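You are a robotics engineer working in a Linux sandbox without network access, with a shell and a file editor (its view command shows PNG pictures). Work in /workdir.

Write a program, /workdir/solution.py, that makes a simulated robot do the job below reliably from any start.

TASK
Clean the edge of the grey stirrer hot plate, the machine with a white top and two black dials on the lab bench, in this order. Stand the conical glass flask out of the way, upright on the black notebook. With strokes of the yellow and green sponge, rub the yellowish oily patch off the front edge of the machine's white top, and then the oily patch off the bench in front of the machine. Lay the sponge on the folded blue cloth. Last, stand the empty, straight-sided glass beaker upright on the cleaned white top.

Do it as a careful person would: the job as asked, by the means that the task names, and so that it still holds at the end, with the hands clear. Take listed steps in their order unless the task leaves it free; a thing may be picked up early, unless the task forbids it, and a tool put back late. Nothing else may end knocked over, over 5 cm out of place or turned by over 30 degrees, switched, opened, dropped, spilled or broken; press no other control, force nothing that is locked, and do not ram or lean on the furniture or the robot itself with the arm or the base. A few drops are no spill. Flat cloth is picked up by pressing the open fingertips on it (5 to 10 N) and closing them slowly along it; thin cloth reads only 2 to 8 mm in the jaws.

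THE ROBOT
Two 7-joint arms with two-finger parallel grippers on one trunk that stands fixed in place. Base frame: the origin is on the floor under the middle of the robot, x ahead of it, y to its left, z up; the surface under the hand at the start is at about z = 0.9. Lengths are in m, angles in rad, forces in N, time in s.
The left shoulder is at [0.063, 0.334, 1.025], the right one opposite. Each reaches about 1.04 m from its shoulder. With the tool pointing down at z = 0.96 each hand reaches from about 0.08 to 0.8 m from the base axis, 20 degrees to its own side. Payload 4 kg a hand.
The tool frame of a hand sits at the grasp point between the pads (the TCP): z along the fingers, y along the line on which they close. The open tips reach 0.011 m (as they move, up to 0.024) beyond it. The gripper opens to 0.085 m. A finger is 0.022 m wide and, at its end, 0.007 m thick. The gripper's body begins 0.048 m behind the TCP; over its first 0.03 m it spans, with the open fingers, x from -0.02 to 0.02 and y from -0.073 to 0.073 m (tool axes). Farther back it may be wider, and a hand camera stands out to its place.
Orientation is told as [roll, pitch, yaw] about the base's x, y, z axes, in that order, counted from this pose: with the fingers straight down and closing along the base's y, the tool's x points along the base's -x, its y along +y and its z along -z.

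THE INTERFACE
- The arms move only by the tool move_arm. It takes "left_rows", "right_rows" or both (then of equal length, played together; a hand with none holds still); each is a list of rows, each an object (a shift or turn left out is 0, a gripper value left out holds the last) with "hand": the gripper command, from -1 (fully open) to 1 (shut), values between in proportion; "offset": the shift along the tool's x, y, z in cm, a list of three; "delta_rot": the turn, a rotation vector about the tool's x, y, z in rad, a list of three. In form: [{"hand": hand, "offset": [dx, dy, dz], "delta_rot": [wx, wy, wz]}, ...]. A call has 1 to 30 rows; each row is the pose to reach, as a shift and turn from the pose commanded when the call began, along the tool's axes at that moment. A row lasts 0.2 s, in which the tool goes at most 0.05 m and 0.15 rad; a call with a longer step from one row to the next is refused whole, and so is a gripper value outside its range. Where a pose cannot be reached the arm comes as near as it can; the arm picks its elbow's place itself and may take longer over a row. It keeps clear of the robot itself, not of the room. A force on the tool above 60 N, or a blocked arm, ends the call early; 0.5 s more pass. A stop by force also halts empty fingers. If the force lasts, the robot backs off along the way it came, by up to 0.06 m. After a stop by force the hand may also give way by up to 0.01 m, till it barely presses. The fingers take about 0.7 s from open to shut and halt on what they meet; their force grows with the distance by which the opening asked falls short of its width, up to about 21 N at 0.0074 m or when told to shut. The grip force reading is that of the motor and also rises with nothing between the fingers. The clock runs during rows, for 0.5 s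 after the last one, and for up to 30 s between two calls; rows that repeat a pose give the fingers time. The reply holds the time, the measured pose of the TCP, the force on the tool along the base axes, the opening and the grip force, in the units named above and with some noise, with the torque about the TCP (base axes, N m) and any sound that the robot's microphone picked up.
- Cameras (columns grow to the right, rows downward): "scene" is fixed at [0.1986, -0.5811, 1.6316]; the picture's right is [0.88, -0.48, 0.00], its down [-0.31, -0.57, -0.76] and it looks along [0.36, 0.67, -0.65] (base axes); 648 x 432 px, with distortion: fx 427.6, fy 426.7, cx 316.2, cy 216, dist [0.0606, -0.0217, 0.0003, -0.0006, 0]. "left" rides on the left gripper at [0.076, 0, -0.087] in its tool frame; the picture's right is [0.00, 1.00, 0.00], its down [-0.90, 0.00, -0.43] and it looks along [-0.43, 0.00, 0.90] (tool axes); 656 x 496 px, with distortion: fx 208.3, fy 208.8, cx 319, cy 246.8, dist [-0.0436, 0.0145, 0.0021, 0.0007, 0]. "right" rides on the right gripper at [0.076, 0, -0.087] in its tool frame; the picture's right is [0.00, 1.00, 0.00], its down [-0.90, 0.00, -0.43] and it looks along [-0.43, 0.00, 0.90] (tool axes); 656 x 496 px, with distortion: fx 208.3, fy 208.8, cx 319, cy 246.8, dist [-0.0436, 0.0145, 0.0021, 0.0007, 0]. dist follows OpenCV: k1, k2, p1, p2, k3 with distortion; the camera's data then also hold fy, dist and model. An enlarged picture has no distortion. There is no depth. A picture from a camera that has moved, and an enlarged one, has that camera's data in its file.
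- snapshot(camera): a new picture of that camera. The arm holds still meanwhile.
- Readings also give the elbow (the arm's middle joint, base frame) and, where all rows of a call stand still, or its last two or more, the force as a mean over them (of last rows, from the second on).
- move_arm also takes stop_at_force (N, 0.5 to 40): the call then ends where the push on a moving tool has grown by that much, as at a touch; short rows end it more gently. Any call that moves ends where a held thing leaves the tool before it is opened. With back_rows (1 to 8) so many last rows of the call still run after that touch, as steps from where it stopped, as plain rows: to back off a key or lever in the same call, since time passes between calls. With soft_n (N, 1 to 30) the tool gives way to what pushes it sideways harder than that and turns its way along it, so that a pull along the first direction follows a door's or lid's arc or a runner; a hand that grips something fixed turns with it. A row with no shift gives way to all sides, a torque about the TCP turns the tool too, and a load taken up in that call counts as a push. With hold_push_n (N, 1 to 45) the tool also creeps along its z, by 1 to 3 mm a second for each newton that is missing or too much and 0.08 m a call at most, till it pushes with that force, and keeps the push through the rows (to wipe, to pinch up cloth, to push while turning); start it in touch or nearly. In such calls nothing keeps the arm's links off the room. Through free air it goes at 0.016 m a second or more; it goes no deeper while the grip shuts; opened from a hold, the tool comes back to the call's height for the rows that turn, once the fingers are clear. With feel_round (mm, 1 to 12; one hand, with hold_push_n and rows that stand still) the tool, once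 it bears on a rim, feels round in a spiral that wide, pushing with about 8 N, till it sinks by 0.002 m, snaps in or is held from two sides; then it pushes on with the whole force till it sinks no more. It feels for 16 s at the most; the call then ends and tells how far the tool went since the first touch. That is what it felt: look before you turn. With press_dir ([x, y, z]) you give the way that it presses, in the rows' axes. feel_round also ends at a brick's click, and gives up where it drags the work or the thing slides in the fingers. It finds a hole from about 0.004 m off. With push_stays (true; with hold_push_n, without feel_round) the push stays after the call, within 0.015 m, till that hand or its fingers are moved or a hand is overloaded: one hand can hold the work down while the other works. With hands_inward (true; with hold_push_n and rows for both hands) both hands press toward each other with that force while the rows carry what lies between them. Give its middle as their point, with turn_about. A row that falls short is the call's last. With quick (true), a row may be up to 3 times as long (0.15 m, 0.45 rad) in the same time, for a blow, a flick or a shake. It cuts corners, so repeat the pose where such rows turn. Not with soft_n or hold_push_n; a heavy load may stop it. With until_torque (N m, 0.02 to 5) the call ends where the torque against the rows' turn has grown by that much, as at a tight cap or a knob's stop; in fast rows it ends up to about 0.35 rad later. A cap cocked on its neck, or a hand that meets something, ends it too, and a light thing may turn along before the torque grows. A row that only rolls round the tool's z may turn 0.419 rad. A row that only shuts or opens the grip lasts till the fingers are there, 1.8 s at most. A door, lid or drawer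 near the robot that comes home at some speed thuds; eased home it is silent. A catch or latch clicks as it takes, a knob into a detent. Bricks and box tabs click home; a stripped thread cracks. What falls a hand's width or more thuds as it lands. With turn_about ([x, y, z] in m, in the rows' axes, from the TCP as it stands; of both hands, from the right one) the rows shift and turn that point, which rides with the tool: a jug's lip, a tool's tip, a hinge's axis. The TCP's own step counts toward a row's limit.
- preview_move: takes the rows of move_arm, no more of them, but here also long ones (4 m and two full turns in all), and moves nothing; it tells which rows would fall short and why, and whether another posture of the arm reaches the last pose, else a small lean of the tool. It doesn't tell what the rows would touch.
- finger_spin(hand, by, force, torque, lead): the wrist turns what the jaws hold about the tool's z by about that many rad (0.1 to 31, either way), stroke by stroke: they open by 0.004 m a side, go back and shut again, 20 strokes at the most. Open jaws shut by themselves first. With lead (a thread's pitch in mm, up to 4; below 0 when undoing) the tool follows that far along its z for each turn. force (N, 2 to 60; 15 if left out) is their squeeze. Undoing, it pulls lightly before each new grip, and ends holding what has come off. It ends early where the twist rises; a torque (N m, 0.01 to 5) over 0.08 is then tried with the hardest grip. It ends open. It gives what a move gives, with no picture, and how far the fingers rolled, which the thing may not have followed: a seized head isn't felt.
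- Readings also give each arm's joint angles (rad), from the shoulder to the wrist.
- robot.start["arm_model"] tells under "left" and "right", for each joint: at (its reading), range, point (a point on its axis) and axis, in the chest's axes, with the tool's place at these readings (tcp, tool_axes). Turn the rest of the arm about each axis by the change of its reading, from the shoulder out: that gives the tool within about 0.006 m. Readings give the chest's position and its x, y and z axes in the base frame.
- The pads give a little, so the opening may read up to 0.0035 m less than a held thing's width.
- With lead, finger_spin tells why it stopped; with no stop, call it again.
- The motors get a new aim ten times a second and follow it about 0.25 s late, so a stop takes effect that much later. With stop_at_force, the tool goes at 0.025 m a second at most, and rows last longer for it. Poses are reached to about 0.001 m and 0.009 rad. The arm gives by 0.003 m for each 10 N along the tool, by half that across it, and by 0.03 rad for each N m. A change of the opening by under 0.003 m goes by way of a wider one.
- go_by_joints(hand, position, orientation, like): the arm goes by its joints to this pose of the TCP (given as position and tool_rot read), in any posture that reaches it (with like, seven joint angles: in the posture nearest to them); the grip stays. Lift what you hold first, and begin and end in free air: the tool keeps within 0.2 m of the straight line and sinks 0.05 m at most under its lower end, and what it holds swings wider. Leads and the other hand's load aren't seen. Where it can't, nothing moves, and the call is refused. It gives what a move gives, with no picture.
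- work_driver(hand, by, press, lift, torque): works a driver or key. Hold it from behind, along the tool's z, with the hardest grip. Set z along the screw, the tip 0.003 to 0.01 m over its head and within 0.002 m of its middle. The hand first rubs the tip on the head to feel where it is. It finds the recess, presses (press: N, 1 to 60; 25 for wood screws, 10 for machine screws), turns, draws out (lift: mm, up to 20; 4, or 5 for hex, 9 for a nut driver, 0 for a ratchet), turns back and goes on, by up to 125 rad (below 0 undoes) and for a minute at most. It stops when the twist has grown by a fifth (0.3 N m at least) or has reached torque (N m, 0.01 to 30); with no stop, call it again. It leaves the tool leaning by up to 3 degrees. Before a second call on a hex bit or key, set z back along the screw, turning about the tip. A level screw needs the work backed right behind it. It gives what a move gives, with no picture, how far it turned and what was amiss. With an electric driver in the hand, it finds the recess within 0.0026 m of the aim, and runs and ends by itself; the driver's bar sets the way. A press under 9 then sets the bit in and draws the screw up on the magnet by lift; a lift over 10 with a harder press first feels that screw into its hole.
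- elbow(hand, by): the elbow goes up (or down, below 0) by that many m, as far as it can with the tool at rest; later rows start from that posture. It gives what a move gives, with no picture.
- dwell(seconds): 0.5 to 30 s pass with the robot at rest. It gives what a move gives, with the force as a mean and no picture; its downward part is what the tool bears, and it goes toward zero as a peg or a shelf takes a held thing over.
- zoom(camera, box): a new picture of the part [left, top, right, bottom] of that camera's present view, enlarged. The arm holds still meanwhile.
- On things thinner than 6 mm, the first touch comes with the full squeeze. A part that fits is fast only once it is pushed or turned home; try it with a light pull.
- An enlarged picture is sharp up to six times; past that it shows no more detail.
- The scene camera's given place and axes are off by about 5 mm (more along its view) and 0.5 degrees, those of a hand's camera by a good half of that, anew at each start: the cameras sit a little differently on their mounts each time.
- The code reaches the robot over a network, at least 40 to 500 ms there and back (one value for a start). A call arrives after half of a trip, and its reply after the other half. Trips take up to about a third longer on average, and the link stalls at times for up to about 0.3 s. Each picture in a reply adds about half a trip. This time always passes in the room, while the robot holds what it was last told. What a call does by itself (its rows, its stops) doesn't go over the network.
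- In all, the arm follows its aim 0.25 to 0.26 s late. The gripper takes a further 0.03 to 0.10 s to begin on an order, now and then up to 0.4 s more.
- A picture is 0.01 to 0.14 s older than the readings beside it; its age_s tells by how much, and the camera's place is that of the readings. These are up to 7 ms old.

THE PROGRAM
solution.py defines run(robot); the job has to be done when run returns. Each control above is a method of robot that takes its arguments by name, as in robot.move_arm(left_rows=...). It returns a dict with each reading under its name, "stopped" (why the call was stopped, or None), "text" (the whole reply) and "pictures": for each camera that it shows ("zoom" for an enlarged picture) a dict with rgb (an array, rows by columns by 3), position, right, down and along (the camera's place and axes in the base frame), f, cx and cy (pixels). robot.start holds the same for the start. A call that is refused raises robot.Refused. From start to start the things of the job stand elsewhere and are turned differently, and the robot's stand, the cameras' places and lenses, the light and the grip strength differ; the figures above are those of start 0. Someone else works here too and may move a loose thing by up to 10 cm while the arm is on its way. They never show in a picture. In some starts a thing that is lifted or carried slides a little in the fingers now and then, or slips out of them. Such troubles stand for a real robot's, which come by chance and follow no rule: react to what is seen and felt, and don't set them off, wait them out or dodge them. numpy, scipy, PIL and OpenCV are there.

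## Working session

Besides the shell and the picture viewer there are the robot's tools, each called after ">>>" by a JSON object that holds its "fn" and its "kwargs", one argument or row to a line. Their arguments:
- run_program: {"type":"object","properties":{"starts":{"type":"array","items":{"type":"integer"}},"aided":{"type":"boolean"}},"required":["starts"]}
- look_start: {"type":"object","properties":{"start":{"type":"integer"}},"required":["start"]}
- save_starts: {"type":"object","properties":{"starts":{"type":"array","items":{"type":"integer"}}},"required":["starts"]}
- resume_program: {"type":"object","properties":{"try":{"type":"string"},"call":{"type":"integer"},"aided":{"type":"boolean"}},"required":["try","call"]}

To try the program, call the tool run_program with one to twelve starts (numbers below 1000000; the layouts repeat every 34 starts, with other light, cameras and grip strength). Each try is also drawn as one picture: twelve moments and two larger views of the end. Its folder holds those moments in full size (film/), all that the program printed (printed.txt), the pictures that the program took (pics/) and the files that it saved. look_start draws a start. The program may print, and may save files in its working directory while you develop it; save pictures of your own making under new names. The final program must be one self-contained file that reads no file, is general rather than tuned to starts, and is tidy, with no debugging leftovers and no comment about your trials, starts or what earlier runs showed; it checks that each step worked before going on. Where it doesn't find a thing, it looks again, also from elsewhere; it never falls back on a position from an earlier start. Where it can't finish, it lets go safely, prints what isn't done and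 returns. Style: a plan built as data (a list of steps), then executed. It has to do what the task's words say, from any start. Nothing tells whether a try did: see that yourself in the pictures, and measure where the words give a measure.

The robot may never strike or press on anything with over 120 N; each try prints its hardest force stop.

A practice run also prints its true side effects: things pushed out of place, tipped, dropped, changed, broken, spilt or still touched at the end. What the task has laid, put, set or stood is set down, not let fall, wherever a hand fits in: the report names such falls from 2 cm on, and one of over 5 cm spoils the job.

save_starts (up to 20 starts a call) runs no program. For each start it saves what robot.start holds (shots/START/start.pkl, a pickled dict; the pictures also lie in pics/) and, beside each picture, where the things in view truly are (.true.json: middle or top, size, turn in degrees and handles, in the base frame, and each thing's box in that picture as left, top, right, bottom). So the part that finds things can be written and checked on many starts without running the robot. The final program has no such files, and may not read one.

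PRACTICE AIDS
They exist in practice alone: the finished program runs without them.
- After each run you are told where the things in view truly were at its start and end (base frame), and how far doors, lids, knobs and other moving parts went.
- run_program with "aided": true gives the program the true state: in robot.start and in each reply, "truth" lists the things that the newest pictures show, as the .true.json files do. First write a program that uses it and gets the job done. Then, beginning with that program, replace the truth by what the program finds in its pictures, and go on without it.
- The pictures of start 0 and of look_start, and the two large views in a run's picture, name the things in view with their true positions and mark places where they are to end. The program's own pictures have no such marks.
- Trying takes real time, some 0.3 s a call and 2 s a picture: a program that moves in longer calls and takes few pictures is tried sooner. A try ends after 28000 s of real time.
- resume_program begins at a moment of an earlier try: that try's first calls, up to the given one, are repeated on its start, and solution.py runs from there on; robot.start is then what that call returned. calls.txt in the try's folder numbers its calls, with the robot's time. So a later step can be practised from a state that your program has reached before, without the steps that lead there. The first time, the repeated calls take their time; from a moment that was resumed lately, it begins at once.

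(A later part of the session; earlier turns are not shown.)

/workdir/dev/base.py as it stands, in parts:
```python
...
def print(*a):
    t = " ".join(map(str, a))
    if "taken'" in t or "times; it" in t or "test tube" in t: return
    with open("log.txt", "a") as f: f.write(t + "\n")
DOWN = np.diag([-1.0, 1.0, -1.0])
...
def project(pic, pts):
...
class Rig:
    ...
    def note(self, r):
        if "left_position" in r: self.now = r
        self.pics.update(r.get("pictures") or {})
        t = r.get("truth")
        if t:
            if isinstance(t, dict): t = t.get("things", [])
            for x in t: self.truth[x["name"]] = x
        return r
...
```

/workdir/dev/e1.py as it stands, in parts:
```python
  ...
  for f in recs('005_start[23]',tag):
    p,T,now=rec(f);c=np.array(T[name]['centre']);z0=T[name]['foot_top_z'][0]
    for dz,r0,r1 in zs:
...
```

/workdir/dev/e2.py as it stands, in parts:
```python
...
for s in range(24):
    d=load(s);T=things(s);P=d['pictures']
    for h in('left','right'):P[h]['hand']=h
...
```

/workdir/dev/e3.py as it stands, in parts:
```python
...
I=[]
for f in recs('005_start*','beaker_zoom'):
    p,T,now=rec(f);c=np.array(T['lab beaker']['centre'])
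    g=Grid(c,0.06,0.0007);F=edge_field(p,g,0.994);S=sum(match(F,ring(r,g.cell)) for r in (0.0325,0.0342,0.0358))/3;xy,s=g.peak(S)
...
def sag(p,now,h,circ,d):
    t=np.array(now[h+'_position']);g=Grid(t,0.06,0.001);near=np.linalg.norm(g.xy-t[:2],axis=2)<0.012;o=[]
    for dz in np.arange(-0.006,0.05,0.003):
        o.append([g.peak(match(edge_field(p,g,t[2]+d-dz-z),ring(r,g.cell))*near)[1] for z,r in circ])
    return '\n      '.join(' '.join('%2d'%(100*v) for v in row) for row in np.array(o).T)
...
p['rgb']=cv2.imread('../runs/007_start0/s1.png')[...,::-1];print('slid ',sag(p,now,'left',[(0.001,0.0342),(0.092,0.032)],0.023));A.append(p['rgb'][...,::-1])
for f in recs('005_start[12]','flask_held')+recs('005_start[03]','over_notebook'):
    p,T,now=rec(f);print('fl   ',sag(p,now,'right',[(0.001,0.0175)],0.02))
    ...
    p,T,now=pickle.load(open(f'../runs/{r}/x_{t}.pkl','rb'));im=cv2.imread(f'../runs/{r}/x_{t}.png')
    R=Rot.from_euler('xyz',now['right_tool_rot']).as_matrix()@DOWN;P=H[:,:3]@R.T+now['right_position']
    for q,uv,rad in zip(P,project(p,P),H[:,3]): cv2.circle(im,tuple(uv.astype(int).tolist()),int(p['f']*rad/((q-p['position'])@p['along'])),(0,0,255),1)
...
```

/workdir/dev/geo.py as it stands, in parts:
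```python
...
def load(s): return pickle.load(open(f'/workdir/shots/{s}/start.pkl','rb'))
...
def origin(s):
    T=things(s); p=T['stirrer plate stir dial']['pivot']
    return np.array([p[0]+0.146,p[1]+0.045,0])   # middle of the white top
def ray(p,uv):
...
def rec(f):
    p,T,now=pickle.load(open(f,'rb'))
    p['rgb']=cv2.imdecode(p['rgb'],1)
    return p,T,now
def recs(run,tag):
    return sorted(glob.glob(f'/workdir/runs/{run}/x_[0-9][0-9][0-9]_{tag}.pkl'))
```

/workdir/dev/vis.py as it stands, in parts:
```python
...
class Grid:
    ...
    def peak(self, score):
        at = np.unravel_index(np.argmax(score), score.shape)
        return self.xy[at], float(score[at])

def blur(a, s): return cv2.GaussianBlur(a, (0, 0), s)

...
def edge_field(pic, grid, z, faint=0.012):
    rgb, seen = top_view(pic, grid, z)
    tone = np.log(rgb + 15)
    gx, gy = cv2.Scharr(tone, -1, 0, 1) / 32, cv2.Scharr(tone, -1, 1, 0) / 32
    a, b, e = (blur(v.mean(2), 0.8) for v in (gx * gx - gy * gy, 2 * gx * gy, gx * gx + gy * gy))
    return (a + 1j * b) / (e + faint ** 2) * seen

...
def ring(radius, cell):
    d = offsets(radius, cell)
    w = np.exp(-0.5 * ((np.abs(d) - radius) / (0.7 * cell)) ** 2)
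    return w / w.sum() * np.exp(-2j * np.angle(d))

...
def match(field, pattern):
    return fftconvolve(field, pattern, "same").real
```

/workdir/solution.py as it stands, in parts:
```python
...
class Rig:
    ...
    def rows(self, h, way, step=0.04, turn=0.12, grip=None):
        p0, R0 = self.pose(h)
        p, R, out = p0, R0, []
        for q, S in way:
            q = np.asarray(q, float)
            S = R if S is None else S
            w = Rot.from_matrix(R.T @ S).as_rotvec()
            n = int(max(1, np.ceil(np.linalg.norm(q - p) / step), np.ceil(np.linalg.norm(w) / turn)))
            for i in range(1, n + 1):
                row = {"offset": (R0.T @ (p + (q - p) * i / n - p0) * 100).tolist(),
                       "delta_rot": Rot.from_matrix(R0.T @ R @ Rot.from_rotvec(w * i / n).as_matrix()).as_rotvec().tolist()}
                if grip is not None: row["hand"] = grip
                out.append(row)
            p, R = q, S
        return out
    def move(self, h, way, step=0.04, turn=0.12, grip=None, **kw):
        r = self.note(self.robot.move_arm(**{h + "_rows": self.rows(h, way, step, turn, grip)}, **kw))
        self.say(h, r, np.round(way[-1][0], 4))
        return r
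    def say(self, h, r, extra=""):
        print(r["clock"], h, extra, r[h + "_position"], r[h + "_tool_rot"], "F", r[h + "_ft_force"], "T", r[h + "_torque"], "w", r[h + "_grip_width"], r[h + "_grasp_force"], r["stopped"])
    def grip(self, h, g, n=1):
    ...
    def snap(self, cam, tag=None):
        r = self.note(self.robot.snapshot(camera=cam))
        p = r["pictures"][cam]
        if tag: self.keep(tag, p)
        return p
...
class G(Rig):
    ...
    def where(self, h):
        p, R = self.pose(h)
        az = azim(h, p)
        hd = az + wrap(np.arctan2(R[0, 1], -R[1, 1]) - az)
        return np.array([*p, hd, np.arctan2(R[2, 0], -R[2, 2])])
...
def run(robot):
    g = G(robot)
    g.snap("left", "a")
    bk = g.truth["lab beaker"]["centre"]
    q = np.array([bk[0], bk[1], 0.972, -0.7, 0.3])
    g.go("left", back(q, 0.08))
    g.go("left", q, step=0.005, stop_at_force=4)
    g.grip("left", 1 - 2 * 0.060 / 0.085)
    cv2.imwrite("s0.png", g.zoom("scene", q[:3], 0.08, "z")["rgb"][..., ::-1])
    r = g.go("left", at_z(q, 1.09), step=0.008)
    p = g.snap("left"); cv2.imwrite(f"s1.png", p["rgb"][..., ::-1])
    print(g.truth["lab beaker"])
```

View /workdir/dev/m1.png

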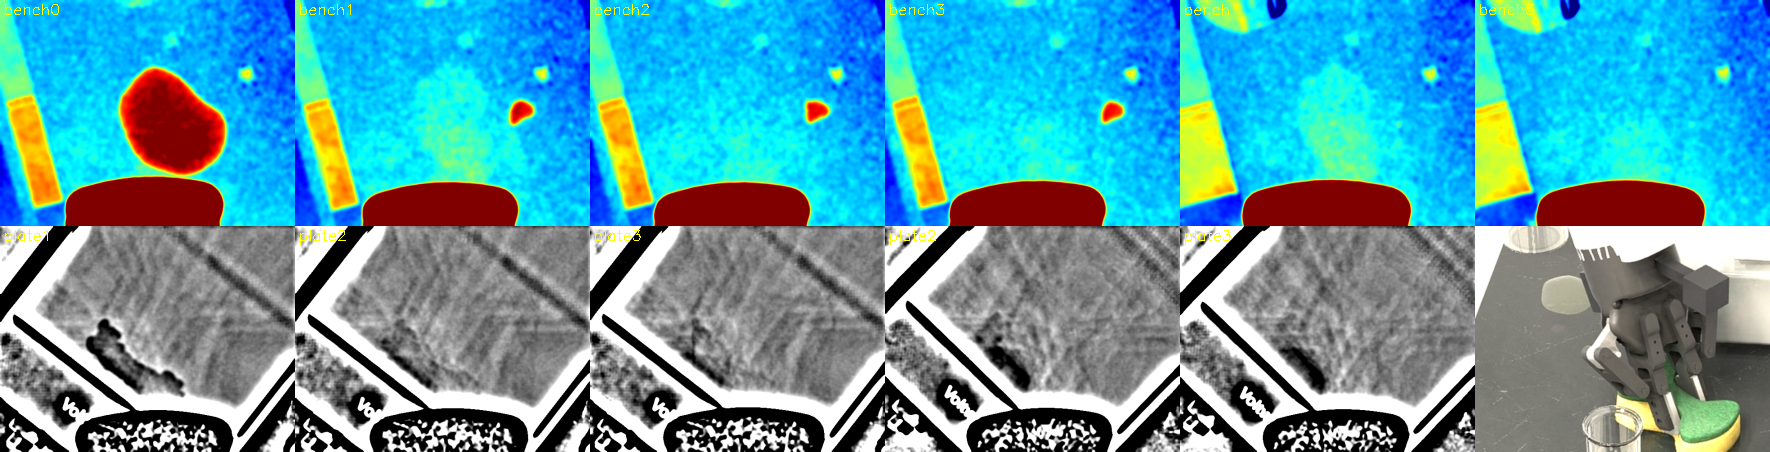

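```bash
cd /workdir/dev; cat > e5.py <<'E'
from geo import *; from vis import *; from base import att,DOWN,Rot
import builtins; print=builtins.print
np.set_printoptions(precision=4,suppress=True,linewidth=200)
def skew(p,now,h):
    R=Rot.from_euler('xyz',now[h+'_tool_rot']).as_matrix()@DOWN;t=np.array(now[h+'_position'])
    tone=np.log(blur(p['rgb'].astype('f4').mean(2),0.8)+15)
    y,z=np.meshgrid(np.arange(0.036,0.056,0.0004),np.arange(-0.035,0.01,0.001))
    def strip(y):
        uv=project(p,np.dstack([np.full_like(y,0.011),y,z])@R.T+t).astype('f4')
        e=np.sqrt(np.abs(np.diff(cv2.remap(tone,uv[...,0],uv[...,1],1),axis=1)))
        return (e-e.mean())/e.std()
    D=np.arange(-0.009,0.0091,0.00025);S=[(strip(d+y)*strip(d-y)).mean() for d in D]
    k=np.argmax(S);return D[k],S[k],max(s for d,s in zip(D,S) if abs(d-D[k])>0.0012)
for s in range(0,24):
    d=load(s);print(s,*['%5.1f %.2f %.2f |'%(a*1000,b,c) for a,b,c in (skew(d['pictures'][h],d,h) for h in('left','right'))],end='\n' if s%3==2 else '   ')
for f,f2 in zip(recs('005_start*','beaker*_zoom'),recs('005_start*','beaker*_full')):
    p,T,now=rec(f);B=T['lab beaker'];c=np.array(B['centre']);a=np.radians(B['yaw']);c[:2]+=0.002*np.array([np.cos(a),np.sin(a)]);z=B['foot_top_z'][0]+0.094
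    if z<0.9 or np.linalg.norm(c[:2]-now['left_position'][:2])>0.04: continue
    g=Grid(c,0.06,0.0007);F=edge_field(p,g,z);S=sum(match(F,ring(r,g.cell)) for r in (0.0322,0.0342,0.036))/3;xy,s=g.peak(S)
    R=Rot.from_euler('xyz',now['left_tool_rot']).as_matrix()@DOWN
    t=np.linspace(-0.33,0.33,41);A=np.radians(np.arange(0,360,3))
    sc=[]
    for r0 in np.arange(0.0315,0.0371,0.0005):
        r=r0+0.0038*np.cos(t/0.36*np.pi/2)**2;P=r*np.exp(1j*(A[:,None]+t));N=np.gradient(P,axis=1)*1j;N/=abs(N)
        i=np.round((P.real+xy[0]-g.xy[0,0,0])/g.cell).astype(int);j=np.round((P.imag+xy[1]-g.xy[0,0,1])/g.cell).astype(int)
        rad=np.exp(1j*(A[:,None]+t))
        sc.append(((F[i,j]*np.conj(rad)**2).imag*((N*np.conj(rad))**2).imag).mean(1))
    sc=np.mean(sc,0);k=np.argmax(sc)
    print(f[-30:],'lat err %.1f'%(1000*(xy-c[:2])@R[:2,1]),'fwd %.1f'%(1000*(xy-c[:2])@R[:2,0]),'skew %.1f'%(1000*skew(rec(f2)[0],now,'left')[0]),'spout',round((np.degrees(A[k])-B['yaw'])%360),'%.3f %.3f'%(sc[k],sc[np.cos(A-A[k])<0.9].max()))
E
python3 e5.py
```

```text
0  -2.0 0.83 0.09 |  -0.7 0.79 0.20 |   1  -1.0 0.82 0.10 |   1.8 0.75 0.16 |   2  -2.2 0.79 0.11 |   1.8 0.74 0.12 |
3   0.0 0.75 0.17 |   4.0 0.73 0.25 |   4   1.8 0.85 0.15 |  -1.2 0.77 0.25 |   5   0.0 0.87 0.13 |  -2.0 0.69 0.15 |
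6  -3.5 0.76 0.17 |  -1.0 0.70 0.19 |   7   0.3 0.88 0.04 |  -1.0 0.75 0.35 |   8   1.0 0.76 0.14 |  -0.2 0.66 0.16 |
9   1.5 0.82 0.16 |   1.0 0.76 0.18 |   10  -1.5 0.81 0.13 |   0.0 0.81 0.23 |   11   0.5 0.78 0.23 |   1.0 0.66 0.28 |
12   0.8 0.88 0.12 |   2.8 0.75 0.18 |   13  -1.5 0.89 0.12 |  -1.5 0.80 0.11 |   14  -1.0 0.76 0.16 |  -1.0 0.75 0.15 |
15   2.0 0.64 0.13 |   0.0 0.82 0.18 |   16   1.3 0.85 0.13 |   3.3 0.74 0.17 |   17   1.0 0.79 0.10 |   0.8 0.66 0.10 |
18   1.5 0.75 0.18 |   0.8 0.76 0.16 |   19  -6.7 0.66 0.12 |  -1.2 0.78 0.24 |   20  -2.7 0.82 0.20 |   2.3 0.73 0.16 |
21  -3.2 0.87 0.28 |   3.8 0.61 0.22 |   22  -0.7 0.79 0.12 |  -5.7 0.62 0.13 |   23  -0.2 0.78 0.20 |   3.5 0.67 0.17 |
5_start0/x_044_beaker_zoom.pkl lat err -2.1 fwd -0.7 skew -2.2 spout 180 0.175 0.134
5_start1/x_046_beaker_zoom.pkl lat err -0.7 fwd -1.3 skew -0.5 spout 181 0.218 0.048
art1/x_051_beaker_set_zoom.pkl lat err -0.7 fwd -1.7 skew -0.5 spout 179 0.269 0.086
5_start2/x_044_beaker_zoom.pkl lat err -1.4 fwd 2.6 skew -1.2 spout 179 0.253 0.055
art2/x_049_beaker_set_zoom.pkl lat err -1.1 fwd 2.4 skew -1.2 spout 180 0.250 0.027
5_start3/x_050_beaker_zoom.pkl lat err 0.7 fwd -1.3 skew 0.8 spout 180 0.175 0.130
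art3/x_055_beaker_set_zoom.pkl lat err 1.7 fwd -0.9 skew 0.8 spout 178 0.240 0.060
```

```bash
cd /workdir; cat > dev/src.py <<'E'
"""Clean the front edge of the stirrer hot plate.

Things are found by matching their outlines and colours in top-down views made from the camera
pictures. A hand pose is [x, y, z, heading, lean]: the fingers lean from straight down toward the
heading, and the hand camera rides on that side, so that it looks about straight down.
Lengths are in m, angles in rad and forces in N.
"""
from collections import namedtuple
from itertools import product

import cv2
import numpy as np
from scipy.signal import fftconvolve
from scipy.spatial.transform import Rotation


class Setback(Exception):
    """A step did not work; it may be tried again."""


# ------------------------------------------------------------------------------------ the things

BENCH = 0.9
WORK_MIDDLE, WORK_HALF = (0.55, -0.03), (0.37, 0.52)

# Where a thing is: its middle, the height of the surface under it (a slab's own top), its turn.
Place = namedtuple("Place", "xy z yaw")
# A flat rectangle with a level top.
Slab = namedtuple("Slab", "name size top colour")
# Glassware. circles: (height, radius) of what shows from above, the rim first; profile: (height,
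# radius) of the cylinders that enclose it; spout: how far that stands out from the rim.
Glass = namedtuple("Glass", "name hand circles profile spout grip_height grip_width leans")
Sponge = namedtuple("Sponge", "name hand size height grip_height grip_width lean hang")
# An obstacle: an upright box with rounded corners.
Block = namedtuple("Block", "xy half yaw radius top")

WHITE_TOP = Slab("white top", (0.174, 0.174), BENCH + 0.100, "white")
NOTEBOOK = Slab("notebook", (0.152, 0.210), BENCH + 0.013, "dark")
CLOTH = Slab("blue cloth", (0.158, 0.158), BENCH + 0.020, "blue")
FLASK = Glass("flask", "right",
              circles=((0.144, 0.0175), (0.002, 0.0305), (0.012, 0.0405)),
              profile=((0.045, 0.042), (0.085, 0.034), (0.145, 0.024)),
              spout=0.0, grip_height=0.125, grip_width=0.036, leans=(0.65, 0.8, 0.95))
BEAKER = Glass("beaker", "left",
               circles=((0.094, 0.0342), (0.002, 0.0275), (0.002, 0.033)),
               profile=((0.095, 0.038),),
               spout=0.0038, grip_height=0.067, grip_width=0.0685, leans=(0.25, 0.35))
SPONGE = Sponge("sponge", "right", size=(0.09, 0.06), height=0.032,
                grip_height=0.028, grip_width=0.03, lean=0.45, hang=0.037)

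MACHINE_HALF, MACHINE_SHIFT = (0.136, 0.1), 0.015    # its body, which juts out before the white top
DIALS_HALF, DIALS_SHIFT, DIALS_HEIGHT = (0.015, 0.065), 0.16, 0.07
PAN_RADIUS, PAN_HEIGHT, BALANCE_HALF, BALANCE_HEIGHT = 0.045, 0.1, (0.09, 0.11), 0.31
CYLINDER_FOOT, CYLINDER_RADIUS, CYLINDER_HEIGHT = 0.03, 0.022, 0.25


# -------------------------------------------------------------------------------------- geometry

UP = np.array([0.0, 0.0, 1.0])


def unit(angle):
    return np.array([np.cos(angle), np.sin(angle)])


def wrap(angle, period=2 * np.pi):
    return (angle + period / 2) % period - period / 2


def distance(a, b):
    """Level distance between points, places' middles or poses."""
    return np.linalg.norm(np.asarray(a)[..., :2] - np.asarray(b)[..., :2], axis=-1)


def outside(xy, middle, half, yaw):
    """How far points lie outside a rectangle (below 0 inside it)."""
    over = np.abs((xy - middle) @ np.array([unit(yaw), unit(yaw + np.pi / 2)]).T) - half
    return np.linalg.norm(np.maximum(over, 0), axis=-1) + np.minimum(over.max(-1), 0)


def pose_at(xy, z, heading, lean):
    return np.array([xy[0], xy[1], z, heading, lean], float)


def axes(pose):
    """The tool's x, y and z as columns."""
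    ahead = np.append(unit(pose[3]), 0.0)
    cos, sin = unit(pose[4])
    return np.column_stack([cos * ahead + sin * UP, [ahead[1], -ahead[0], 0], sin * ahead - cos * UP])


def at_height(pose, z):
    return pose_at(pose, z, pose[3], pose[4])


def backed(pose, by):
    """The pose drawn back along the fingers."""
    return np.append(pose[:3] - by * axes(pose)[:, 2], pose[3:])


def in_steps(way, pace, turn=0.125):
    """Poses along a way, without its first, at most one pace and one turn apart."""
    steps = []
    for a, b in zip(way, way[1:]):
        count = max(np.linalg.norm(b[:3] - a[:3]) / pace, np.linalg.norm(b[3:] - a[3:]) / turn, 1)
        steps += list(np.linspace(a, b, int(np.ceil(count)) + 1)[1:])
    return steps


# ---------------------------------------------------------------------------------------- seeing

def blur(image, sigma):
    return cv2.GaussianBlur(image, (0, 0), sigma)


def disc(radius, cell):
    size = 2 * int(round(radius / cell)) + 1
    return cv2.getStructuringElement(cv2.MORPH_ELLIPSE, (size, size))


def blobs(mask):
    """The connected parts of a mask, the largest first."""
    count, labels, stats, _ = cv2.connectedComponentsWithStats(mask.astype(np.uint8))
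    order = sorted(range(1, count), key=lambda k: -stats[k, cv2.CC_STAT_AREA])
    return [labels == k for k in order[:20]]


class Grid:
    """Square cells on a level plane."""

    def __init__(self, middle, half, cell):
        counts = np.ceil(np.broadcast_to(half, 2) / cell).astype(int)
        ticks = [middle[k] + cell * np.arange(-n, n + 1) for k, n in enumerate(counts)]
        self.xy = np.stack(np.meshgrid(*ticks, indexing="ij"), -1)
        self.cell = cell

    def peak(self, score):
        at = np.unravel_index(np.argmax(score), score.shape)
        return self.xy[at], float(score[at])

    def opened(self, mask, radius):
        return cv2.morphologyEx(mask.astype(np.uint8), cv2.MORPH_OPEN, disc(radius, self.cell)) > 0

    def grown(self, values, radius):
        return cv2.dilate(values.astype(np.float32), disc(radius, self.cell))


class View:
    """A picture with its camera. hand: "open" or "holding" for a camera that rides on a hand."""

    def __init__(self, picture, hand=None):
        self.picture, self.hand = picture, hand
        self.eye = np.asarray(picture["position"], float)
        self.slack = 0.004 if hand else 0.009

    def pixels(self, points):
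        pic = self.picture
        rays = np.asarray(points, float) - self.eye
        depth = np.maximum(rays @ pic["along"], 1e-3)
        x, y = rays @ pic["right"] / depth, rays @ pic["down"] / depth
        if pic.get("dist") is not None:
            k1, k2, p1, p2, k3 = pic["dist"]
            r = np.minimum(x * x + y * y, 6.0)
            gain = 1 + r * (k1 + r * (k2 + r * k3))
            x, y = (x * gain + 2 * p1 * x * y + p2 * (r + 2 * x * x),
                    y * gain + 2 * p2 * x * y + p1 * (r + 2 * y * y))
        uv = [pic["cx"] + pic["f"] * x, pic["cy"] + pic.get("fy", pic["f"]) * y]
        return np.stack(uv, -1).astype(np.float32)

    def shows(self, uv):
        """Which pixels lie in the picture, clear of the camera's own hand and its load."""
        pic = self.picture
        rows, columns = pic["rgb"].shape[:2]
        u, v = uv[..., 0], uv[..., 1]
        seen = (u > 1) & (u < columns - 2) & (v > 1) & (v < rows - 2)
        x, y = np.abs(u - pic["cx"]) / pic["f"], (v - pic["cy"]) / pic["f"]
        if self.hand == "open":
            seen &= (y < 0.13 + 0.6 * np.maximum(x - 0.5, 0)) | ((x < 0.29) & (y < 0.55))
        elif self.hand == "holding":
            seen &= y < np.where(x < 0.3, -0.05, 0.05 + 0.6 * (x - 0.3))
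        return seen

    def from_above(self, grid, z):
        """The log colours of a grid's cells at a height, and which cells are in view."""
        points = np.dstack([grid.xy, np.full(grid.xy.shape[:2], z)])
        uv = self.pixels(points)
        rgb = self.picture["rgb"].astype(np.float32)
        per_cell = self.picture["f"] * grid.cell / np.linalg.norm(points.mean((0, 1)) - self.eye)
        if per_cell > 1.3:
            rgb = blur(rgb, 0.4 * per_cell)
        flat = cv2.remap(rgb, uv, None, cv2.INTER_LINEAR, borderMode=cv2.BORDER_REPLICATE)
        return np.log(flat + 15), self.shows(uv)


def edges(tone):
    """Edges as complex numbers: twice their normal's angle, and a size near 1 where they are clear."""
    gx, gy = cv2.Scharr(tone, -1, 0, 1) / 32, cv2.Scharr(tone, -1, 1, 0) / 32
    real, imag, power = (blur(part.mean(2), 0.8)
                         for part in (gx * gx - gy * gy, 2 * gx * gy, gx * gx + gy * gy))
    return (real + 1j * imag) / (power + 0.012 ** 2)


def circle_pattern(radius, cell):
    points = Grid((0, 0), radius + 3 * cell, cell).xy @ [1, 1j]
    weight = np.exp(-0.5 * ((np.abs(points) - radius) / (0.7 * cell)) ** 2)
    return weight / weight.sum() * np.exp(-2j * np.angle(points))


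def rectangle_patterns(size, yaw, cell):
    """A rectangle's outline and its face."""
    points = Grid((0, 0), np.hypot(*size) / 2 + 3 * cell, cell).xy @ [1, 1j] * np.exp(-1j * yaw)
    u, v = np.abs(points.real) - size[0] / 2, np.abs(points.imag) - size[1] / 2
    weight = np.exp(-0.5 * (np.maximum(u, v) / (0.8 * cell)) ** 2)
    face = np.maximum(u, v) < 0
    return weight / weight.sum() * np.where(u > v, 1, -1) * np.exp(-2j * yaw), face / face.sum()


def match(field, pattern):
    return fftconvolve(field.astype(np.complex64), pattern.astype(np.complex64), "same").real


def coloured(tone, colour):
    red, green, blue = np.moveaxis(tone, -1, 0)
    if colour == "blue":
        return (blue - red > 0.4) & (blue - green > 0.2)
    if colour == "green":
        return (green - red > 0.25) & (green - blue > 0.2)
    if colour == "yellow":
        return (np.minimum(red, green) - blue > 0.35) & (green - red < 0.25)
    plain = np.ptp(tone, axis=-1) < 0.35
    return plain & ((green > np.log(140)) if colour == "white" else (green < np.log(150)))


def find_slab(views, slab, middle, half):
    """The place where outline and colour fit a slab best in all views, or None."""
    grid = Grid(middle, half, 0.004)
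    layers = []
    for view in views:
        tone, seen = view.from_above(grid, slab.top)
        layers.append((edges(tone) * seen, coloured(tone, slab.colour) & seen, seen, view.slack))
    alike, in_view = (np.sum([layer[k] for layer in layers], 0) for k in (1, 2))
    best, place = 0.2, None
    for yaw in np.radians(np.arange(-45, 45 if slab.size[0] == slab.size[1] else 135, 3)):
        outline, face = rectangle_patterns(slab.size, yaw, grid.cell)
        fit = sum(grid.grown(match(field, outline), slack) for field, _, _, slack in layers)
        cover = match(in_view, face)
        xy, score = grid.peak(blur(fit / (cover + 0.5) * match(alike, face) / (cover + 0.01), 0.8))
        if score > best:
            best, place = score, Place(xy, slab.top, yaw)
    return place


def circles_fit(view, grid, circles, z):
    """How well level circles above each cell show, the first counting double; and how much of
    them is in view."""
    weights = np.array([2.0] + [1.0] * (len(circles) - 1))
    fit = cover = 0.0
    for weight, (height, radius) in zip(weights / weights.sum(), circles):
        tone, seen = view.from_above(grid, z + height)
        pattern = circle_pattern(radius, grid.cell)
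        fit = fit + weight * match(edges(tone) * seen, pattern)
        cover = cover + weight * match(seen, np.abs(pattern))
    return fit, cover


def circles_vote(views, grid, circles, z):
    fits = [circles_fit(view, grid, circles, z) for view in views]
    total = sum(grid.grown(fit, view.slack) for view, (fit, _) in zip(views, fits))
    return blur(total / (sum(cover for _, cover in fits) + 0.7), 1.0)


def measure_glass(view, glass, near):
    """The exact place of an upright glass in an enlarged picture (yaw: its spout), or None."""
    grid = Grid(near.xy, 0.066, 0.0008)
    fit, _ = circles_fit(view, grid, glass.circles, near.z)
    xy, score = grid.peak(fit * (distance(grid.xy, near.xy) < 0.02))
    if score < 0.52:
        return None
    height, radius = glass.circles[0]
    field = edges(view.from_above(grid, near.z + height)[0])
    rim = sum(match(field, circle_pattern(radius + more, grid.cell)) for more in (-0.002, 0, 0.002))
    xy, _ = grid.peak(rim * (distance(grid.xy, xy) < 0.003))
    return Place(xy, near.z, spout_angle(field, grid, xy, glass) if glass.spout else 0.0)


def spout_angle(field, grid, xy, glass):
    """The direction in which the rim's edges slant outward from both sides."""
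    angles, flank = np.radians(np.arange(0, 360, 3)), np.linspace(0.07, 0.28, 12)
    bulge = glass.circles[0][1] + glass.spout * np.cos(flank / 0.36 * np.pi / 2) ** 2
    radii = bulge + np.linspace(-0.0025, 0.0025, 9)[:, None]
    slants = []
    for side in (1, -1):
        outward = np.exp(1j * (angles[:, None, None] + side * flank))
        cells = (radii * outward + (xy - grid.xy[0, 0]) @ [1, 1j]) / grid.cell
        i, j = (np.clip(np.rint(k).astype(int), 0, len(field) - 1) for k in (cells.real, cells.imag))
        slants.append(side * (field[i, j] / outward ** 2).imag.mean((1, 2)))
    return angles[np.argmax(np.minimum(*slants))]


def rim_sag(view, glass, pose):
    """How far the rim of a glass between the fingers lies under its proper height, or None."""
    grid = Grid(pose, 0.056, 0.001)
    height, radius = glass.circles[0]
    pattern, close = circle_pattern(radius + 0.001, grid.cell), distance(grid.xy, pose) < 0.014
    sags = np.arange(-0.009, 0.055, 0.003)
    rim = pose[2] - glass.grip_height + height
    fits = np.array([(match(edges(view.from_above(grid, rim - sag)[0]), pattern) * close).max()
                     for sag in sags])
    return sags[np.argmax(fits > 0.88 * fits.max())] if fits.max() > 0.55 else None


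def camera_skew(view, pose):
    """How far to one side the camera sees the middle between its own open fingers."""
    tone = np.log(blur(view.picture["rgb"].astype(np.float32).mean(2), 0.8) + 15)
    across, along = np.meshgrid(np.arange(0.036, 0.056, 0.0004), np.arange(-0.035, 0.01, 0.001))

    def finger(y):
        uv = view.pixels(np.dstack([np.full_like(y, 0.011), y, along]) @ axes(pose).T + pose[:3])
        steps = np.sqrt(np.abs(np.diff(cv2.remap(tone, uv, None, cv2.INTER_LINEAR), axis=1)))
        return (steps - steps.mean()) / (steps.std() + 1e-6)

    likeness, shift = max(((finger(shift + across) * finger(shift - across)).mean(), shift)
                          for shift in np.arange(-0.01, 0.01, 0.00025))
    return (shift if likeness > 0.4 else 0.0) * axes(pose)[:2, 1]


def find_sponge(view, z):
    """The place of the sponge lying at a height, if it is wholly in view, or None."""
    grid = Grid(WORK_MIDDLE, WORK_HALF, 0.0015)
    tone, seen = view.from_above(grid, z + SPONGE.height)
    green = coloured(tone, "green")
    for mask in (green, green | coloured(tone, "yellow")):
        for blob in blobs(grid.opened(mask & seen, 0.006)):
            corners = cv2.boxPoints(cv2.minAreaRect(grid.xy[blob].astype(np.float32) * 1000)) / 1000
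            short, long = sorted(np.diff(corners[:3], axis=0), key=np.linalg.norm)
            ratios = np.linalg.norm([long, short], axis=1) / SPONGE.size
            if 0.8 < ratios.min() and ratios.max() < 1.3 and seen[grid.grown(blob, 0.003) > 0].all():
                return Place(corners.mean(0).astype(float), z, float(np.arctan2(long[1], long[0])))
    return None


def sponge_sits_well(view, pose):
    """Whether the sponge's front half stands out of the fingers as it does in a good grip."""
    grid = Grid(pose, 0.08, 0.001)
    tone, _ = view.from_above(grid, pose[2] + SPONGE.height - SPONGE.grip_height)
    ahead = (grid.xy - pose[:2]) @ unit(pose[3])
    parts = blobs(grid.opened(coloured(tone, "green") & (ahead > 0.01), 0.003))
    if not parts:
        return False
    return parts[0].sum() * grid.cell ** 2 > 0.001 and 0.03 < ahead[parts[0]].max() < 0.063


def find_cylinder(views):
    """The middle of the tall measuring cylinder's small blue foot, or None."""
    grid = Grid(WORK_MIDDLE, WORK_HALF, 0.003)
    radii = distance(Grid((0, 0), 2 * CYLINDER_FOOT, grid.cell).xy, (0, 0)) / CYLINDER_FOOT
    foot, around = radii < 0.9, (radii > 1.3) & (radii < 1.8)
    pattern = foot / foot.sum() - around / around.sum()
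    layers = [view.from_above(grid, BENCH + 0.008) for view in views]
    blue = sum(1.0 * (coloured(tone, "blue") & seen) for tone, seen in layers)
    xy, score = grid.peak(match(blue / (sum(1.0 * seen for _, seen in layers) + 0.3), pattern))
    return xy if score > 0.35 else None


def find_balance(views, white_top):
    """The middle of the balance's round pan, or None."""
    grid = Grid(white_top.xy, (0.25, 0.4), 0.0025)
    vote = circles_vote(views, grid, ((PAN_HEIGHT, PAN_RADIUS),), BENCH)
    for view in views:
        tone, seen = view.from_above(grid, BENCH + PAN_HEIGHT)
        vote[coloured(tone, "blue") & seen] = 0
    xy, score = grid.peak(vote * (distance(grid.xy, white_top.xy) > 0.2))
    return xy if score > 0.3 else None


def find_oil(view, grid, z, region):
    """The cells of a region that are yellower than the bare surface, and the cells examined."""
    tone, seen = view.from_above(grid, z)
    tone = blur(tone, 1.0)
    region = region & seen & (grid.grown(grid.opened(coloured(tone, "green"), 0.003), 0.012) == 0)
    if not region.any():
        return region, region
    unlike = np.abs(tone[..., 1] - np.median(tone[..., 1][region])) > 0.5
    region = region & (grid.grown(grid.opened(unlike, 0.003), 0.003) == 0)
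    yellow = tone[..., :2].min(2) - tone[..., 2]
    bare = np.percentile(yellow[region], 40) if region.any() else 0.0
    return grid.opened(region & (yellow - bare > 0.05), 0.002), region


# ---------------------------------------------------------------------------------------- moving

OPEN = 0.085
WRIST = 0.31                      # from the wrist joint to the TCP
WRIST_RANGE = (0.28, 0.715)       # from the shoulder to the wrist joint, at ease
SHOULDERS = {"left": np.array([0.063, 0.334, 1.025]), "right": np.array([0.063, -0.334, 1.025])}
# High poses from which a hand overlooks the bench; it rests at its first one.
LOOKOUTS = {
    "left": np.array([[0.30, 0.35, 1.26, 0, 0.35], [0.34, 0.22, 1.27, 0, 0.35],
                      [0.27, 0.25, 1.25, 0, 0.3]]),
    "right": np.array([[0.41, -0.11, 1.28, 0, 0.33], [0.48, -0.02, 1.27, 0, 0.45],
                       [0.36, -0.26, 1.26, 0, 0.35], [0.31, -0.05, 1.24, 0, 0.3]]),
}


def hand_balls(opening):
    """Balls (x, y, z, radius in the tool frame) that enclose the hand, its cameras and the wrist."""
    pad, knuckle = opening / 2 + 0.004, 0.043 + 0.13 * opening
    one_side = [(0.006, pad, 0.012, 0.006), (-0.006, pad, 0.012, 0.006), (0, pad, -0.01, 0.011),
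                (0, pad + 0.01, -0.033, 0.015), (0, knuckle, -0.056, 0.018),
                (0, knuckle, -0.072, 0.021), (0.07, 0.025, -0.15, 0.028)]
    middle = [(0, 0, -0.075, 0.03), (0, 0, -0.11, 0.042), (0.078, 0, -0.099, 0.024),
              (-0.05, 0, -0.112, 0.027), (0, 0, -WRIST, 0.07)]
    wrist = [(0, 0, z, 0.047) for z in (-0.15, -0.19, -0.23, -0.27)]
    return np.array(one_side + [(x, -y, z, r) for x, y, z, r in one_side] + middle + wrist)


def clearance(poses, blocks, opening=OPEN, load=None):
    """The least gap between obstacles and a hand, with its load, over some poses."""
    balls = hand_balls(load.grip_width if load else opening)
    parts = []                    # x, y, z, radius as a ball, radius as a level disc
    for pose in poses:
        points = balls[:, :3] @ axes(pose).T + pose[:3]
        parts.append(np.column_stack([points, balls[:, 3], np.zeros(len(balls))]))
        if load is SPONGE:
            lobes = product(np.outer((-0.031, 0.031), unit(pose[3])),
                            np.outer((-0.014, 0.014), axes(pose)[:2, 1]))
            parts.append([(*(pose[:2] + a + b), pose[2] - load.hang, 0, 0.017) for a, b in lobes])
        elif load:
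            parts.append([(*pose[:2], pose[2] - load.grip_height, 0, load.profile[0][1])])
    parts, least = np.vstack(parts), 1.0
    for block in blocks:
        beside = outside(parts[:, :2], block.xy, block.half, block.yaw) - block.radius - parts[:, 4]
        above = parts[:, 2] - block.top
        gap = np.where((beside > 0) & (above > 0), np.hypot(beside, above), np.maximum(beside, above))
        least = min(least, (gap - parts[:, 3]).min())
    return least


class Link:
    """The robot and its latest readings."""

    def __init__(self, robot):
        self.robot, self.readings = robot, dict(robot.start)

    def call(self, control, **arguments):
        try:
            reply = getattr(self.robot, control)(**arguments)
        except self.robot.Refused as refusal:
            raise Setback(f"{control} was refused: {refusal}") from refusal
        self.readings.update(reply)
        return reply

    def picture(self, camera):
        return self.call("snapshot", camera=camera)["pictures"][camera]


class Arm:
    """One arm with its gripper and its camera."""

    def __init__(self, link, side):
        self.link, self.side, self.shoulder = link, side, SHOULDERS[side]
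        self.load = None          # what it holds
        self.source = None        # the pose at which it took that
        self.first_sag = 0.0      # how the rim of a held glass showed when it was taken

    @property
    def pose(self):
        position = self.link.readings[self.side + "_position"]
        turn = Rotation.from_euler("xyz", self.link.readings[self.side + "_tool_rot"]).as_matrix()
        bearing = self.bearing(position)
        heading = bearing + wrap(np.arctan2(turn[0, 1], -turn[1, 1]) - bearing)
        return np.array([*position, heading, np.arctan2(-turn[2, 0], turn[2, 2])])

    @property
    def opening(self):
        return self.link.readings[self.side + "_grip_width"]

    def bearing(self, xy):
        """The direction from the shoulder to a point: the heading that suits the wrist best."""
        return np.arctan2(xy[1] - self.shoulder[1], xy[0] - self.shoulder[0])

    def reaches(self, pose):
        span = np.linalg.norm(backed(pose, WRIST)[:3] - self.shoulder)
        return WRIST_RANGE[0] < span < WRIST_RANGE[1] and abs(pose[3] - self.bearing(pose)) < 2.2

    def send(self, rows, **options):
        """Plays rows; True if the touch that was asked for ended them."""
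        stopped = self.link.call("move_arm", **{self.side + "_rows": rows}, **options)["stopped"]
        if not stopped:
            return False
        if "stop_at_force" in options and "as was asked" in stopped:
            return True
        raise Setback(stopped)

    def go(self, *way, pace=0.035, **options):
        """Moves through poses; True if a touch (stop_at_force) ended the move."""
        steps = in_steps([self.pose, *way], pace) + ([] if options else [way[-1]])
        for part in np.array_split(steps, int(np.ceil(len(steps) / 30))):
            readings = self.link.readings
            origin = np.array(readings[self.side + "_position"])
            tool = Rotation.from_euler("xyz", readings[self.side + "_tool_rot"]).as_matrix() * [-1, 1, -1]
            rows = [{"offset": (100 * (pose[:3] - origin) @ tool).tolist(),
                     "delta_rot": Rotation.from_matrix(tool.T @ axes(pose)).as_rotvec().tolist()}
                    for pose in part]
            if self.send(rows, **options):
                return True
            if np.linalg.norm(self.pose[:3] - part[-1][:3]) > 0.025:
                raise Setback(f"the {self.side} hand fell short of its aim")
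        return False

    def feel(self, pose, force=4.0, pace=0.005):
        """Moves slowly toward a pose; True if something was touched on the way."""
        return self.go(pose, pace=pace, stop_at_force=force)

    def grip(self, opening):
        self.send([{"hand": float(np.clip(1 - 2 * opening / OPEN, -1, 1))}] * 3)

    def look(self):
        return View(self.link.picture(self.side), "holding" if self.load else "open")

    def zoom(self, view, xy, heights, radius):
        """An enlarged picture of an upright cylinder of space in a present view, or None."""
        uv = view.pixels([(*(xy + radius * unit(a)), z) for a in np.arange(0, 6.2, 0.4) for z in heights])
        size = view.picture["rgb"].shape[1::-1]
        low, high = np.clip(uv.min(0), 0, size), np.clip(uv.max(0), 0, size)
        if (high - low).min() < 20:
            return None
        reply = self.link.call("zoom", camera=self.side, box=[int(k) for k in (*low, *high)])
        return View(reply["pictures"]["zoom"], view.hand)


# --------------------------------------------------------------------------------------- the job

ROOM = 0.025          # the gap to obstacles that is aimed for
LEAST_ROOM = 0.004    # and the least that is accepted
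CARRY_GAP = 0.025     # between a carried glass and the surfaces under it
HOVER = 0.08          # from a grasp back to the pose from which it is checked
RUB_FORCE = 6.0
STROKES = 6           # in each lane of one round of rubbing
ATTEMPTS = 5


class Job:
    """What is known of the bench, and the actions that the plan is made of."""

    def __init__(self, robot):
        self.link = Link(robot)
        self.arms = {side: Arm(self.link, side) for side in SHOULDERS}
        self.first_views = [View(robot.start["pictures"][side], "open") for side in SHOULDERS]
        self.places = {}          # thing: where it was last seen
        self.fixtures = []        # tall things that only stand in the way
        self.patches = {}         # surface: the cells on which oil has been seen

    # ---- what is where

    def surface_height(self, xy):
        height = np.full(np.shape(xy)[:-1], BENCH)
        for slab in (CLOTH, NOTEBOOK, WHITE_TOP):
            if slab in self.places:
                height = np.where(self.margin(xy, slab) > 0, slab.top, height)
        return height

    def margin(self, xy, slab):
        """How far points lie inside a slab's outline."""
        place = self.places[slab]
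        return -outside(xy, place.xy, np.divide(slab.size, 2), place.yaw)

    def obstacles(self, *but):
        blocks = list(self.fixtures)
        if WHITE_TOP in self.places and WHITE_TOP not in but:
            xy, z, yaw = self.places[WHITE_TOP]
            blocks += [Block(xy - MACHINE_SHIFT * unit(yaw), MACHINE_HALF, yaw, 0, z - 0.008),
                       Block(xy, np.divide(WHITE_TOP.size, 2), yaw, 0, z),
                       Block(xy - DIALS_SHIFT * unit(yaw), DIALS_HALF, yaw, 0, BENCH + DIALS_HEIGHT)]
        for glass in (FLASK, BEAKER):
            if glass in self.places and glass not in but:
                xy, z, _ = self.places[glass]
                blocks += [Block(xy, (0, 0), 0, radius, z + height) for height, radius in glass.profile]
        return blocks

    def spot(self, thing, views, earlier=()):
        """Searches the whole bench for a thing in the hands' present views (side: view)."""
        if isinstance(thing, Slab):
            return find_slab([*views.values(), *earlier], thing, WORK_MIDDLE, WORK_HALF)
        if thing is SPONGE:
            return self.spot_sponge(views[SPONGE.hand])
        grid = Grid(WORK_MIDDLE, WORK_HALF, 0.0025)
        heights = self.surface_height(grid.xy)
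        vote = sum(circles_vote([*views.values(), *earlier], grid, thing.circles, z) * (heights == z)
                   for z in np.unique(heights))
        for _ in range(3):
            xy, _ = grid.peak(vote)
            vote[distance(grid.xy, xy) < 0.03] = 0
            guess = Place(xy, float(self.surface_height(xy)), 0.0)
            side = min(views, key=lambda s: distance(views[s].eye, xy)
                       - views[s].shows(views[s].pixels([*xy, guess.z])))
            place = self.examine(self.arms[side], views[side], thing, guess)
            if place:
                return place
        return None

    def spot_sponge(self, view):
        for z in (BENCH, NOTEBOOK.top, CLOTH.top, WHITE_TOP.top):
            place = find_sponge(view, z)
            if place and self.surface_height(place.xy) == z:
                return place
        return None

    @staticmethod
    def examine(arm, view, glass, near):
        close = arm.zoom(view, near.xy, (near.z, near.z + glass.circles[0][0]), 0.055)
        return close and measure_glass(close, glass, near)

    def locate(self, thing, arm):
        """Finds a thing anew: from where the hands are, then from the arm's lookouts."""
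        if isinstance(arm.load, Glass):
            arm = next(other for other in self.arms.values() if other is not arm)
        for lookout in (None, *LOOKOUTS[arm.side]):
            if lookout is not None:
                self.travel(arm, lookout)
            place = self.spot(thing, {side: each.look() for side, each in self.arms.items()})
            if place:
                self.places[thing] = place
                return place
        raise Setback(f"the {thing.name} was not found")

    def still_there(self, slab, arm):
        """Looks for a slab where it was; False if it has had to be given another place."""
        before = self.places[slab]
        views = [arm.look(), View(self.link.picture("scene"))]
        place = find_slab(views, slab, before.xy, 0.25)
        if place and distance(place.xy, before.xy) < 0.018:
            return True
        self.places[slab] = place or self.locate(slab, arm)
        return False

    def survey(self):
        """Turns both cameras outward over the bench and finds everything on it."""
        for arm in self.arms.values():
            arm.go(LOOKOUTS[arm.side][0])
        views = {side: arm.look() for side, arm in self.arms.items()}
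        every = [*views.values(), *self.first_views]
        things = (WHITE_TOP, NOTEBOOK, CLOTH, FLASK, BEAKER, SPONGE)
        for thing in things:
            place = self.spot(thing, views, self.first_views)
            if place:
                self.places[thing] = place
        for thing in things:
            if thing not in self.places:
                self.locate(thing, self.arms[getattr(thing, "hand", "right")])
        top = self.places[WHITE_TOP]
        tall = [Block(find_cylinder(every), (0, 0), 0, CYLINDER_RADIUS, BENCH + CYLINDER_HEIGHT),
                Block(find_balance(every, top), BALANCE_HALF, top.yaw, 0, BENCH + BALANCE_HEIGHT)]
        self.fixtures = [block for block in tall if block.xy is not None]

    # ---- getting about

    def travel(self, arm, goal, but=(), pace=0.035):
        arm.go(*self.route(arm, goal, but), pace=pace)

    def route(self, arm, goal, but=()):
        """The lowest and straightest way to a pose that keeps clear of the obstacles."""
        start, blocks = arm.pose, self.obstacles(arm.load, *but)
        wanted = min(ROOM, clearance([start, goal], blocks, arm.opening, arm.load)) - 0.003
        halfway, options = (start + goal) / 2, []
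        corners = (halfway, (start[0], goal[1]), (goal[0], start[1]))
        for rise, corner in product((0, 0.04, 0.08, 0.13, 0.18), corners):
            z = max(start[2], goal[2]) + rise
            way = [at_height(start, z), pose_at(corner, z, *halfway[3:]), at_height(goal, z), goal]
            if options and not arm.reaches(way[1]):
                continue
            room = clearance(in_steps([start, *way], 0.015), blocks, arm.opening, arm.load)
            if room >= wanted:
                return way
            options.append((room, way))
        return max(options, key=lambda option: option[0])[1]

    @staticmethod
    def choose(arm, options, blocks, opening=OPEN, load=None):
        """Of (cost, poses) pairs, the poses in reach that best trade room against cost, or None."""
        best, choice = -np.inf, None
        for cost, poses in options:
            if ROOM - cost > best and all(arm.reaches(pose) for pose in poses):
                room = clearance([poses[0], *in_steps(poses, 0.02)], blocks, opening, load)
                if room >= LEAST_ROOM and min(room, ROOM) - cost > best:
                    best, choice = min(room, ROOM) - cost, poses
        return choice

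    def rest(self, side):
        """Takes a hand up and away from the things."""
        arm, goal = self.arms[side], LOOKOUTS[side][0]
        if np.abs(arm.pose - goal).max() > 0.02:
            self.travel(arm, goal)

    @staticmethod
    def touch_down(arm, z):
        """Lowers a load till it bears, which is expected with the TCP at about a height."""
        target, last = at_height(arm.pose, z - 0.012), np.inf
        while arm.feel(target, force=3.0, pace=0.0025):
            if arm.pose[2] < z + 0.004 or arm.pose[2] > last - 0.003:
                return True
            last = arm.pose[2]
        return False

    @staticmethod
    def release(arm):
        """Opens gently and draws the fingers back."""
        arm.grip(min(OPEN, arm.opening + 0.008))
        arm.load = None
        arm.grip(OPEN)
        arm.go(backed(arm.pose, HOVER), pace=0.015)

    def put_back(self, arm):
        """Frees a hand: what it still holds is set down where it was taken."""
        load = arm.load
        if load is SPONGE:
            held = self.link.readings[arm.side + "_grasp_force"] > 2
        else:
            held = load is not None and arm.opening > load.grip_width - 0.008
        if held:
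            if distance(arm.pose, arm.source) > 0.01:
                self.travel(arm, at_height(arm.source, max(arm.pose[2], arm.source[2]) + 0.04), pace=0.02)
            self.touch_down(arm, arm.source[2])
            self.release(arm)
        elif load or arm.opening < OPEN - 0.005:
            arm.load = None
            arm.grip(OPEN)
            arm.go(backed(arm.pose, 0.05), pace=0.015)

    # ---- glassware

    def glass_grasp(self, arm, glass):
        """A grasp with room around the hand and the pads clear of the spout."""
        xy, z, spout = self.places[glass]
        options = []
        for lean, turn in product(glass.leans, np.arange(-1.6, 1.61, 0.1)):
            grasp = pose_at(xy, z + glass.grip_height, arm.bearing(xy) + turn, lean)
            if not glass.spout or abs(wrap(grasp[3] - spout, np.pi)) < 0.9:
                options.append((0.004 * abs(turn) + 0.03 * (lean - glass.leans[0]),
                                [backed(grasp, HOVER), grasp, at_height(grasp, grasp[2] + CARRY_GAP)]))
        choice = self.choose(arm, options, self.obstacles(glass))
        if choice is None:
            raise Setback(f"there is no room to grip the {glass.name}")
        return choice[1]

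    def line_up(self, arm, glass):
        """Brings the open hand over a glass till a close look confirms its place; gives the grasp."""
        for _ in range(6):
            grasp = self.glass_grasp(arm, glass)
            self.travel(arm, backed(grasp, HOVER))
            view = arm.look()
            place = self.examine(arm, view, glass, self.places[glass])
            if not place:
                self.locate(glass, arm)
                continue
            self.places[glass] = place._replace(xy=place.xy - camera_skew(view, arm.pose))
            on_spout = glass.spout and abs(wrap(grasp[3] - place.yaw, np.pi)) > 1.0
            if distance(self.places[glass].xy, grasp) < 0.006 and not on_spout:
                return pose_at(self.places[glass].xy, *grasp[2:])
        raise Setback(f"the hand did not get in line with the {glass.name}")

    def take_glass(self, glass):
        arm = self.arms[glass.hand]
        grasp = self.line_up(arm, glass)
        arm.go(backed(grasp, 0.055), pace=0.008)
        blocked = arm.feel(grasp)
        sag = None if blocked else rim_sag(arm.look(), glass, arm.pose)
        if sag is None:
            arm.go(backed(grasp, HOVER), pace=0.015)
            raise Setback(f"the fingers did not get round the {glass.name}")
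        arm.load, arm.source, arm.first_sag = glass, grasp, sag
        arm.grip(glass.grip_width - 0.012)
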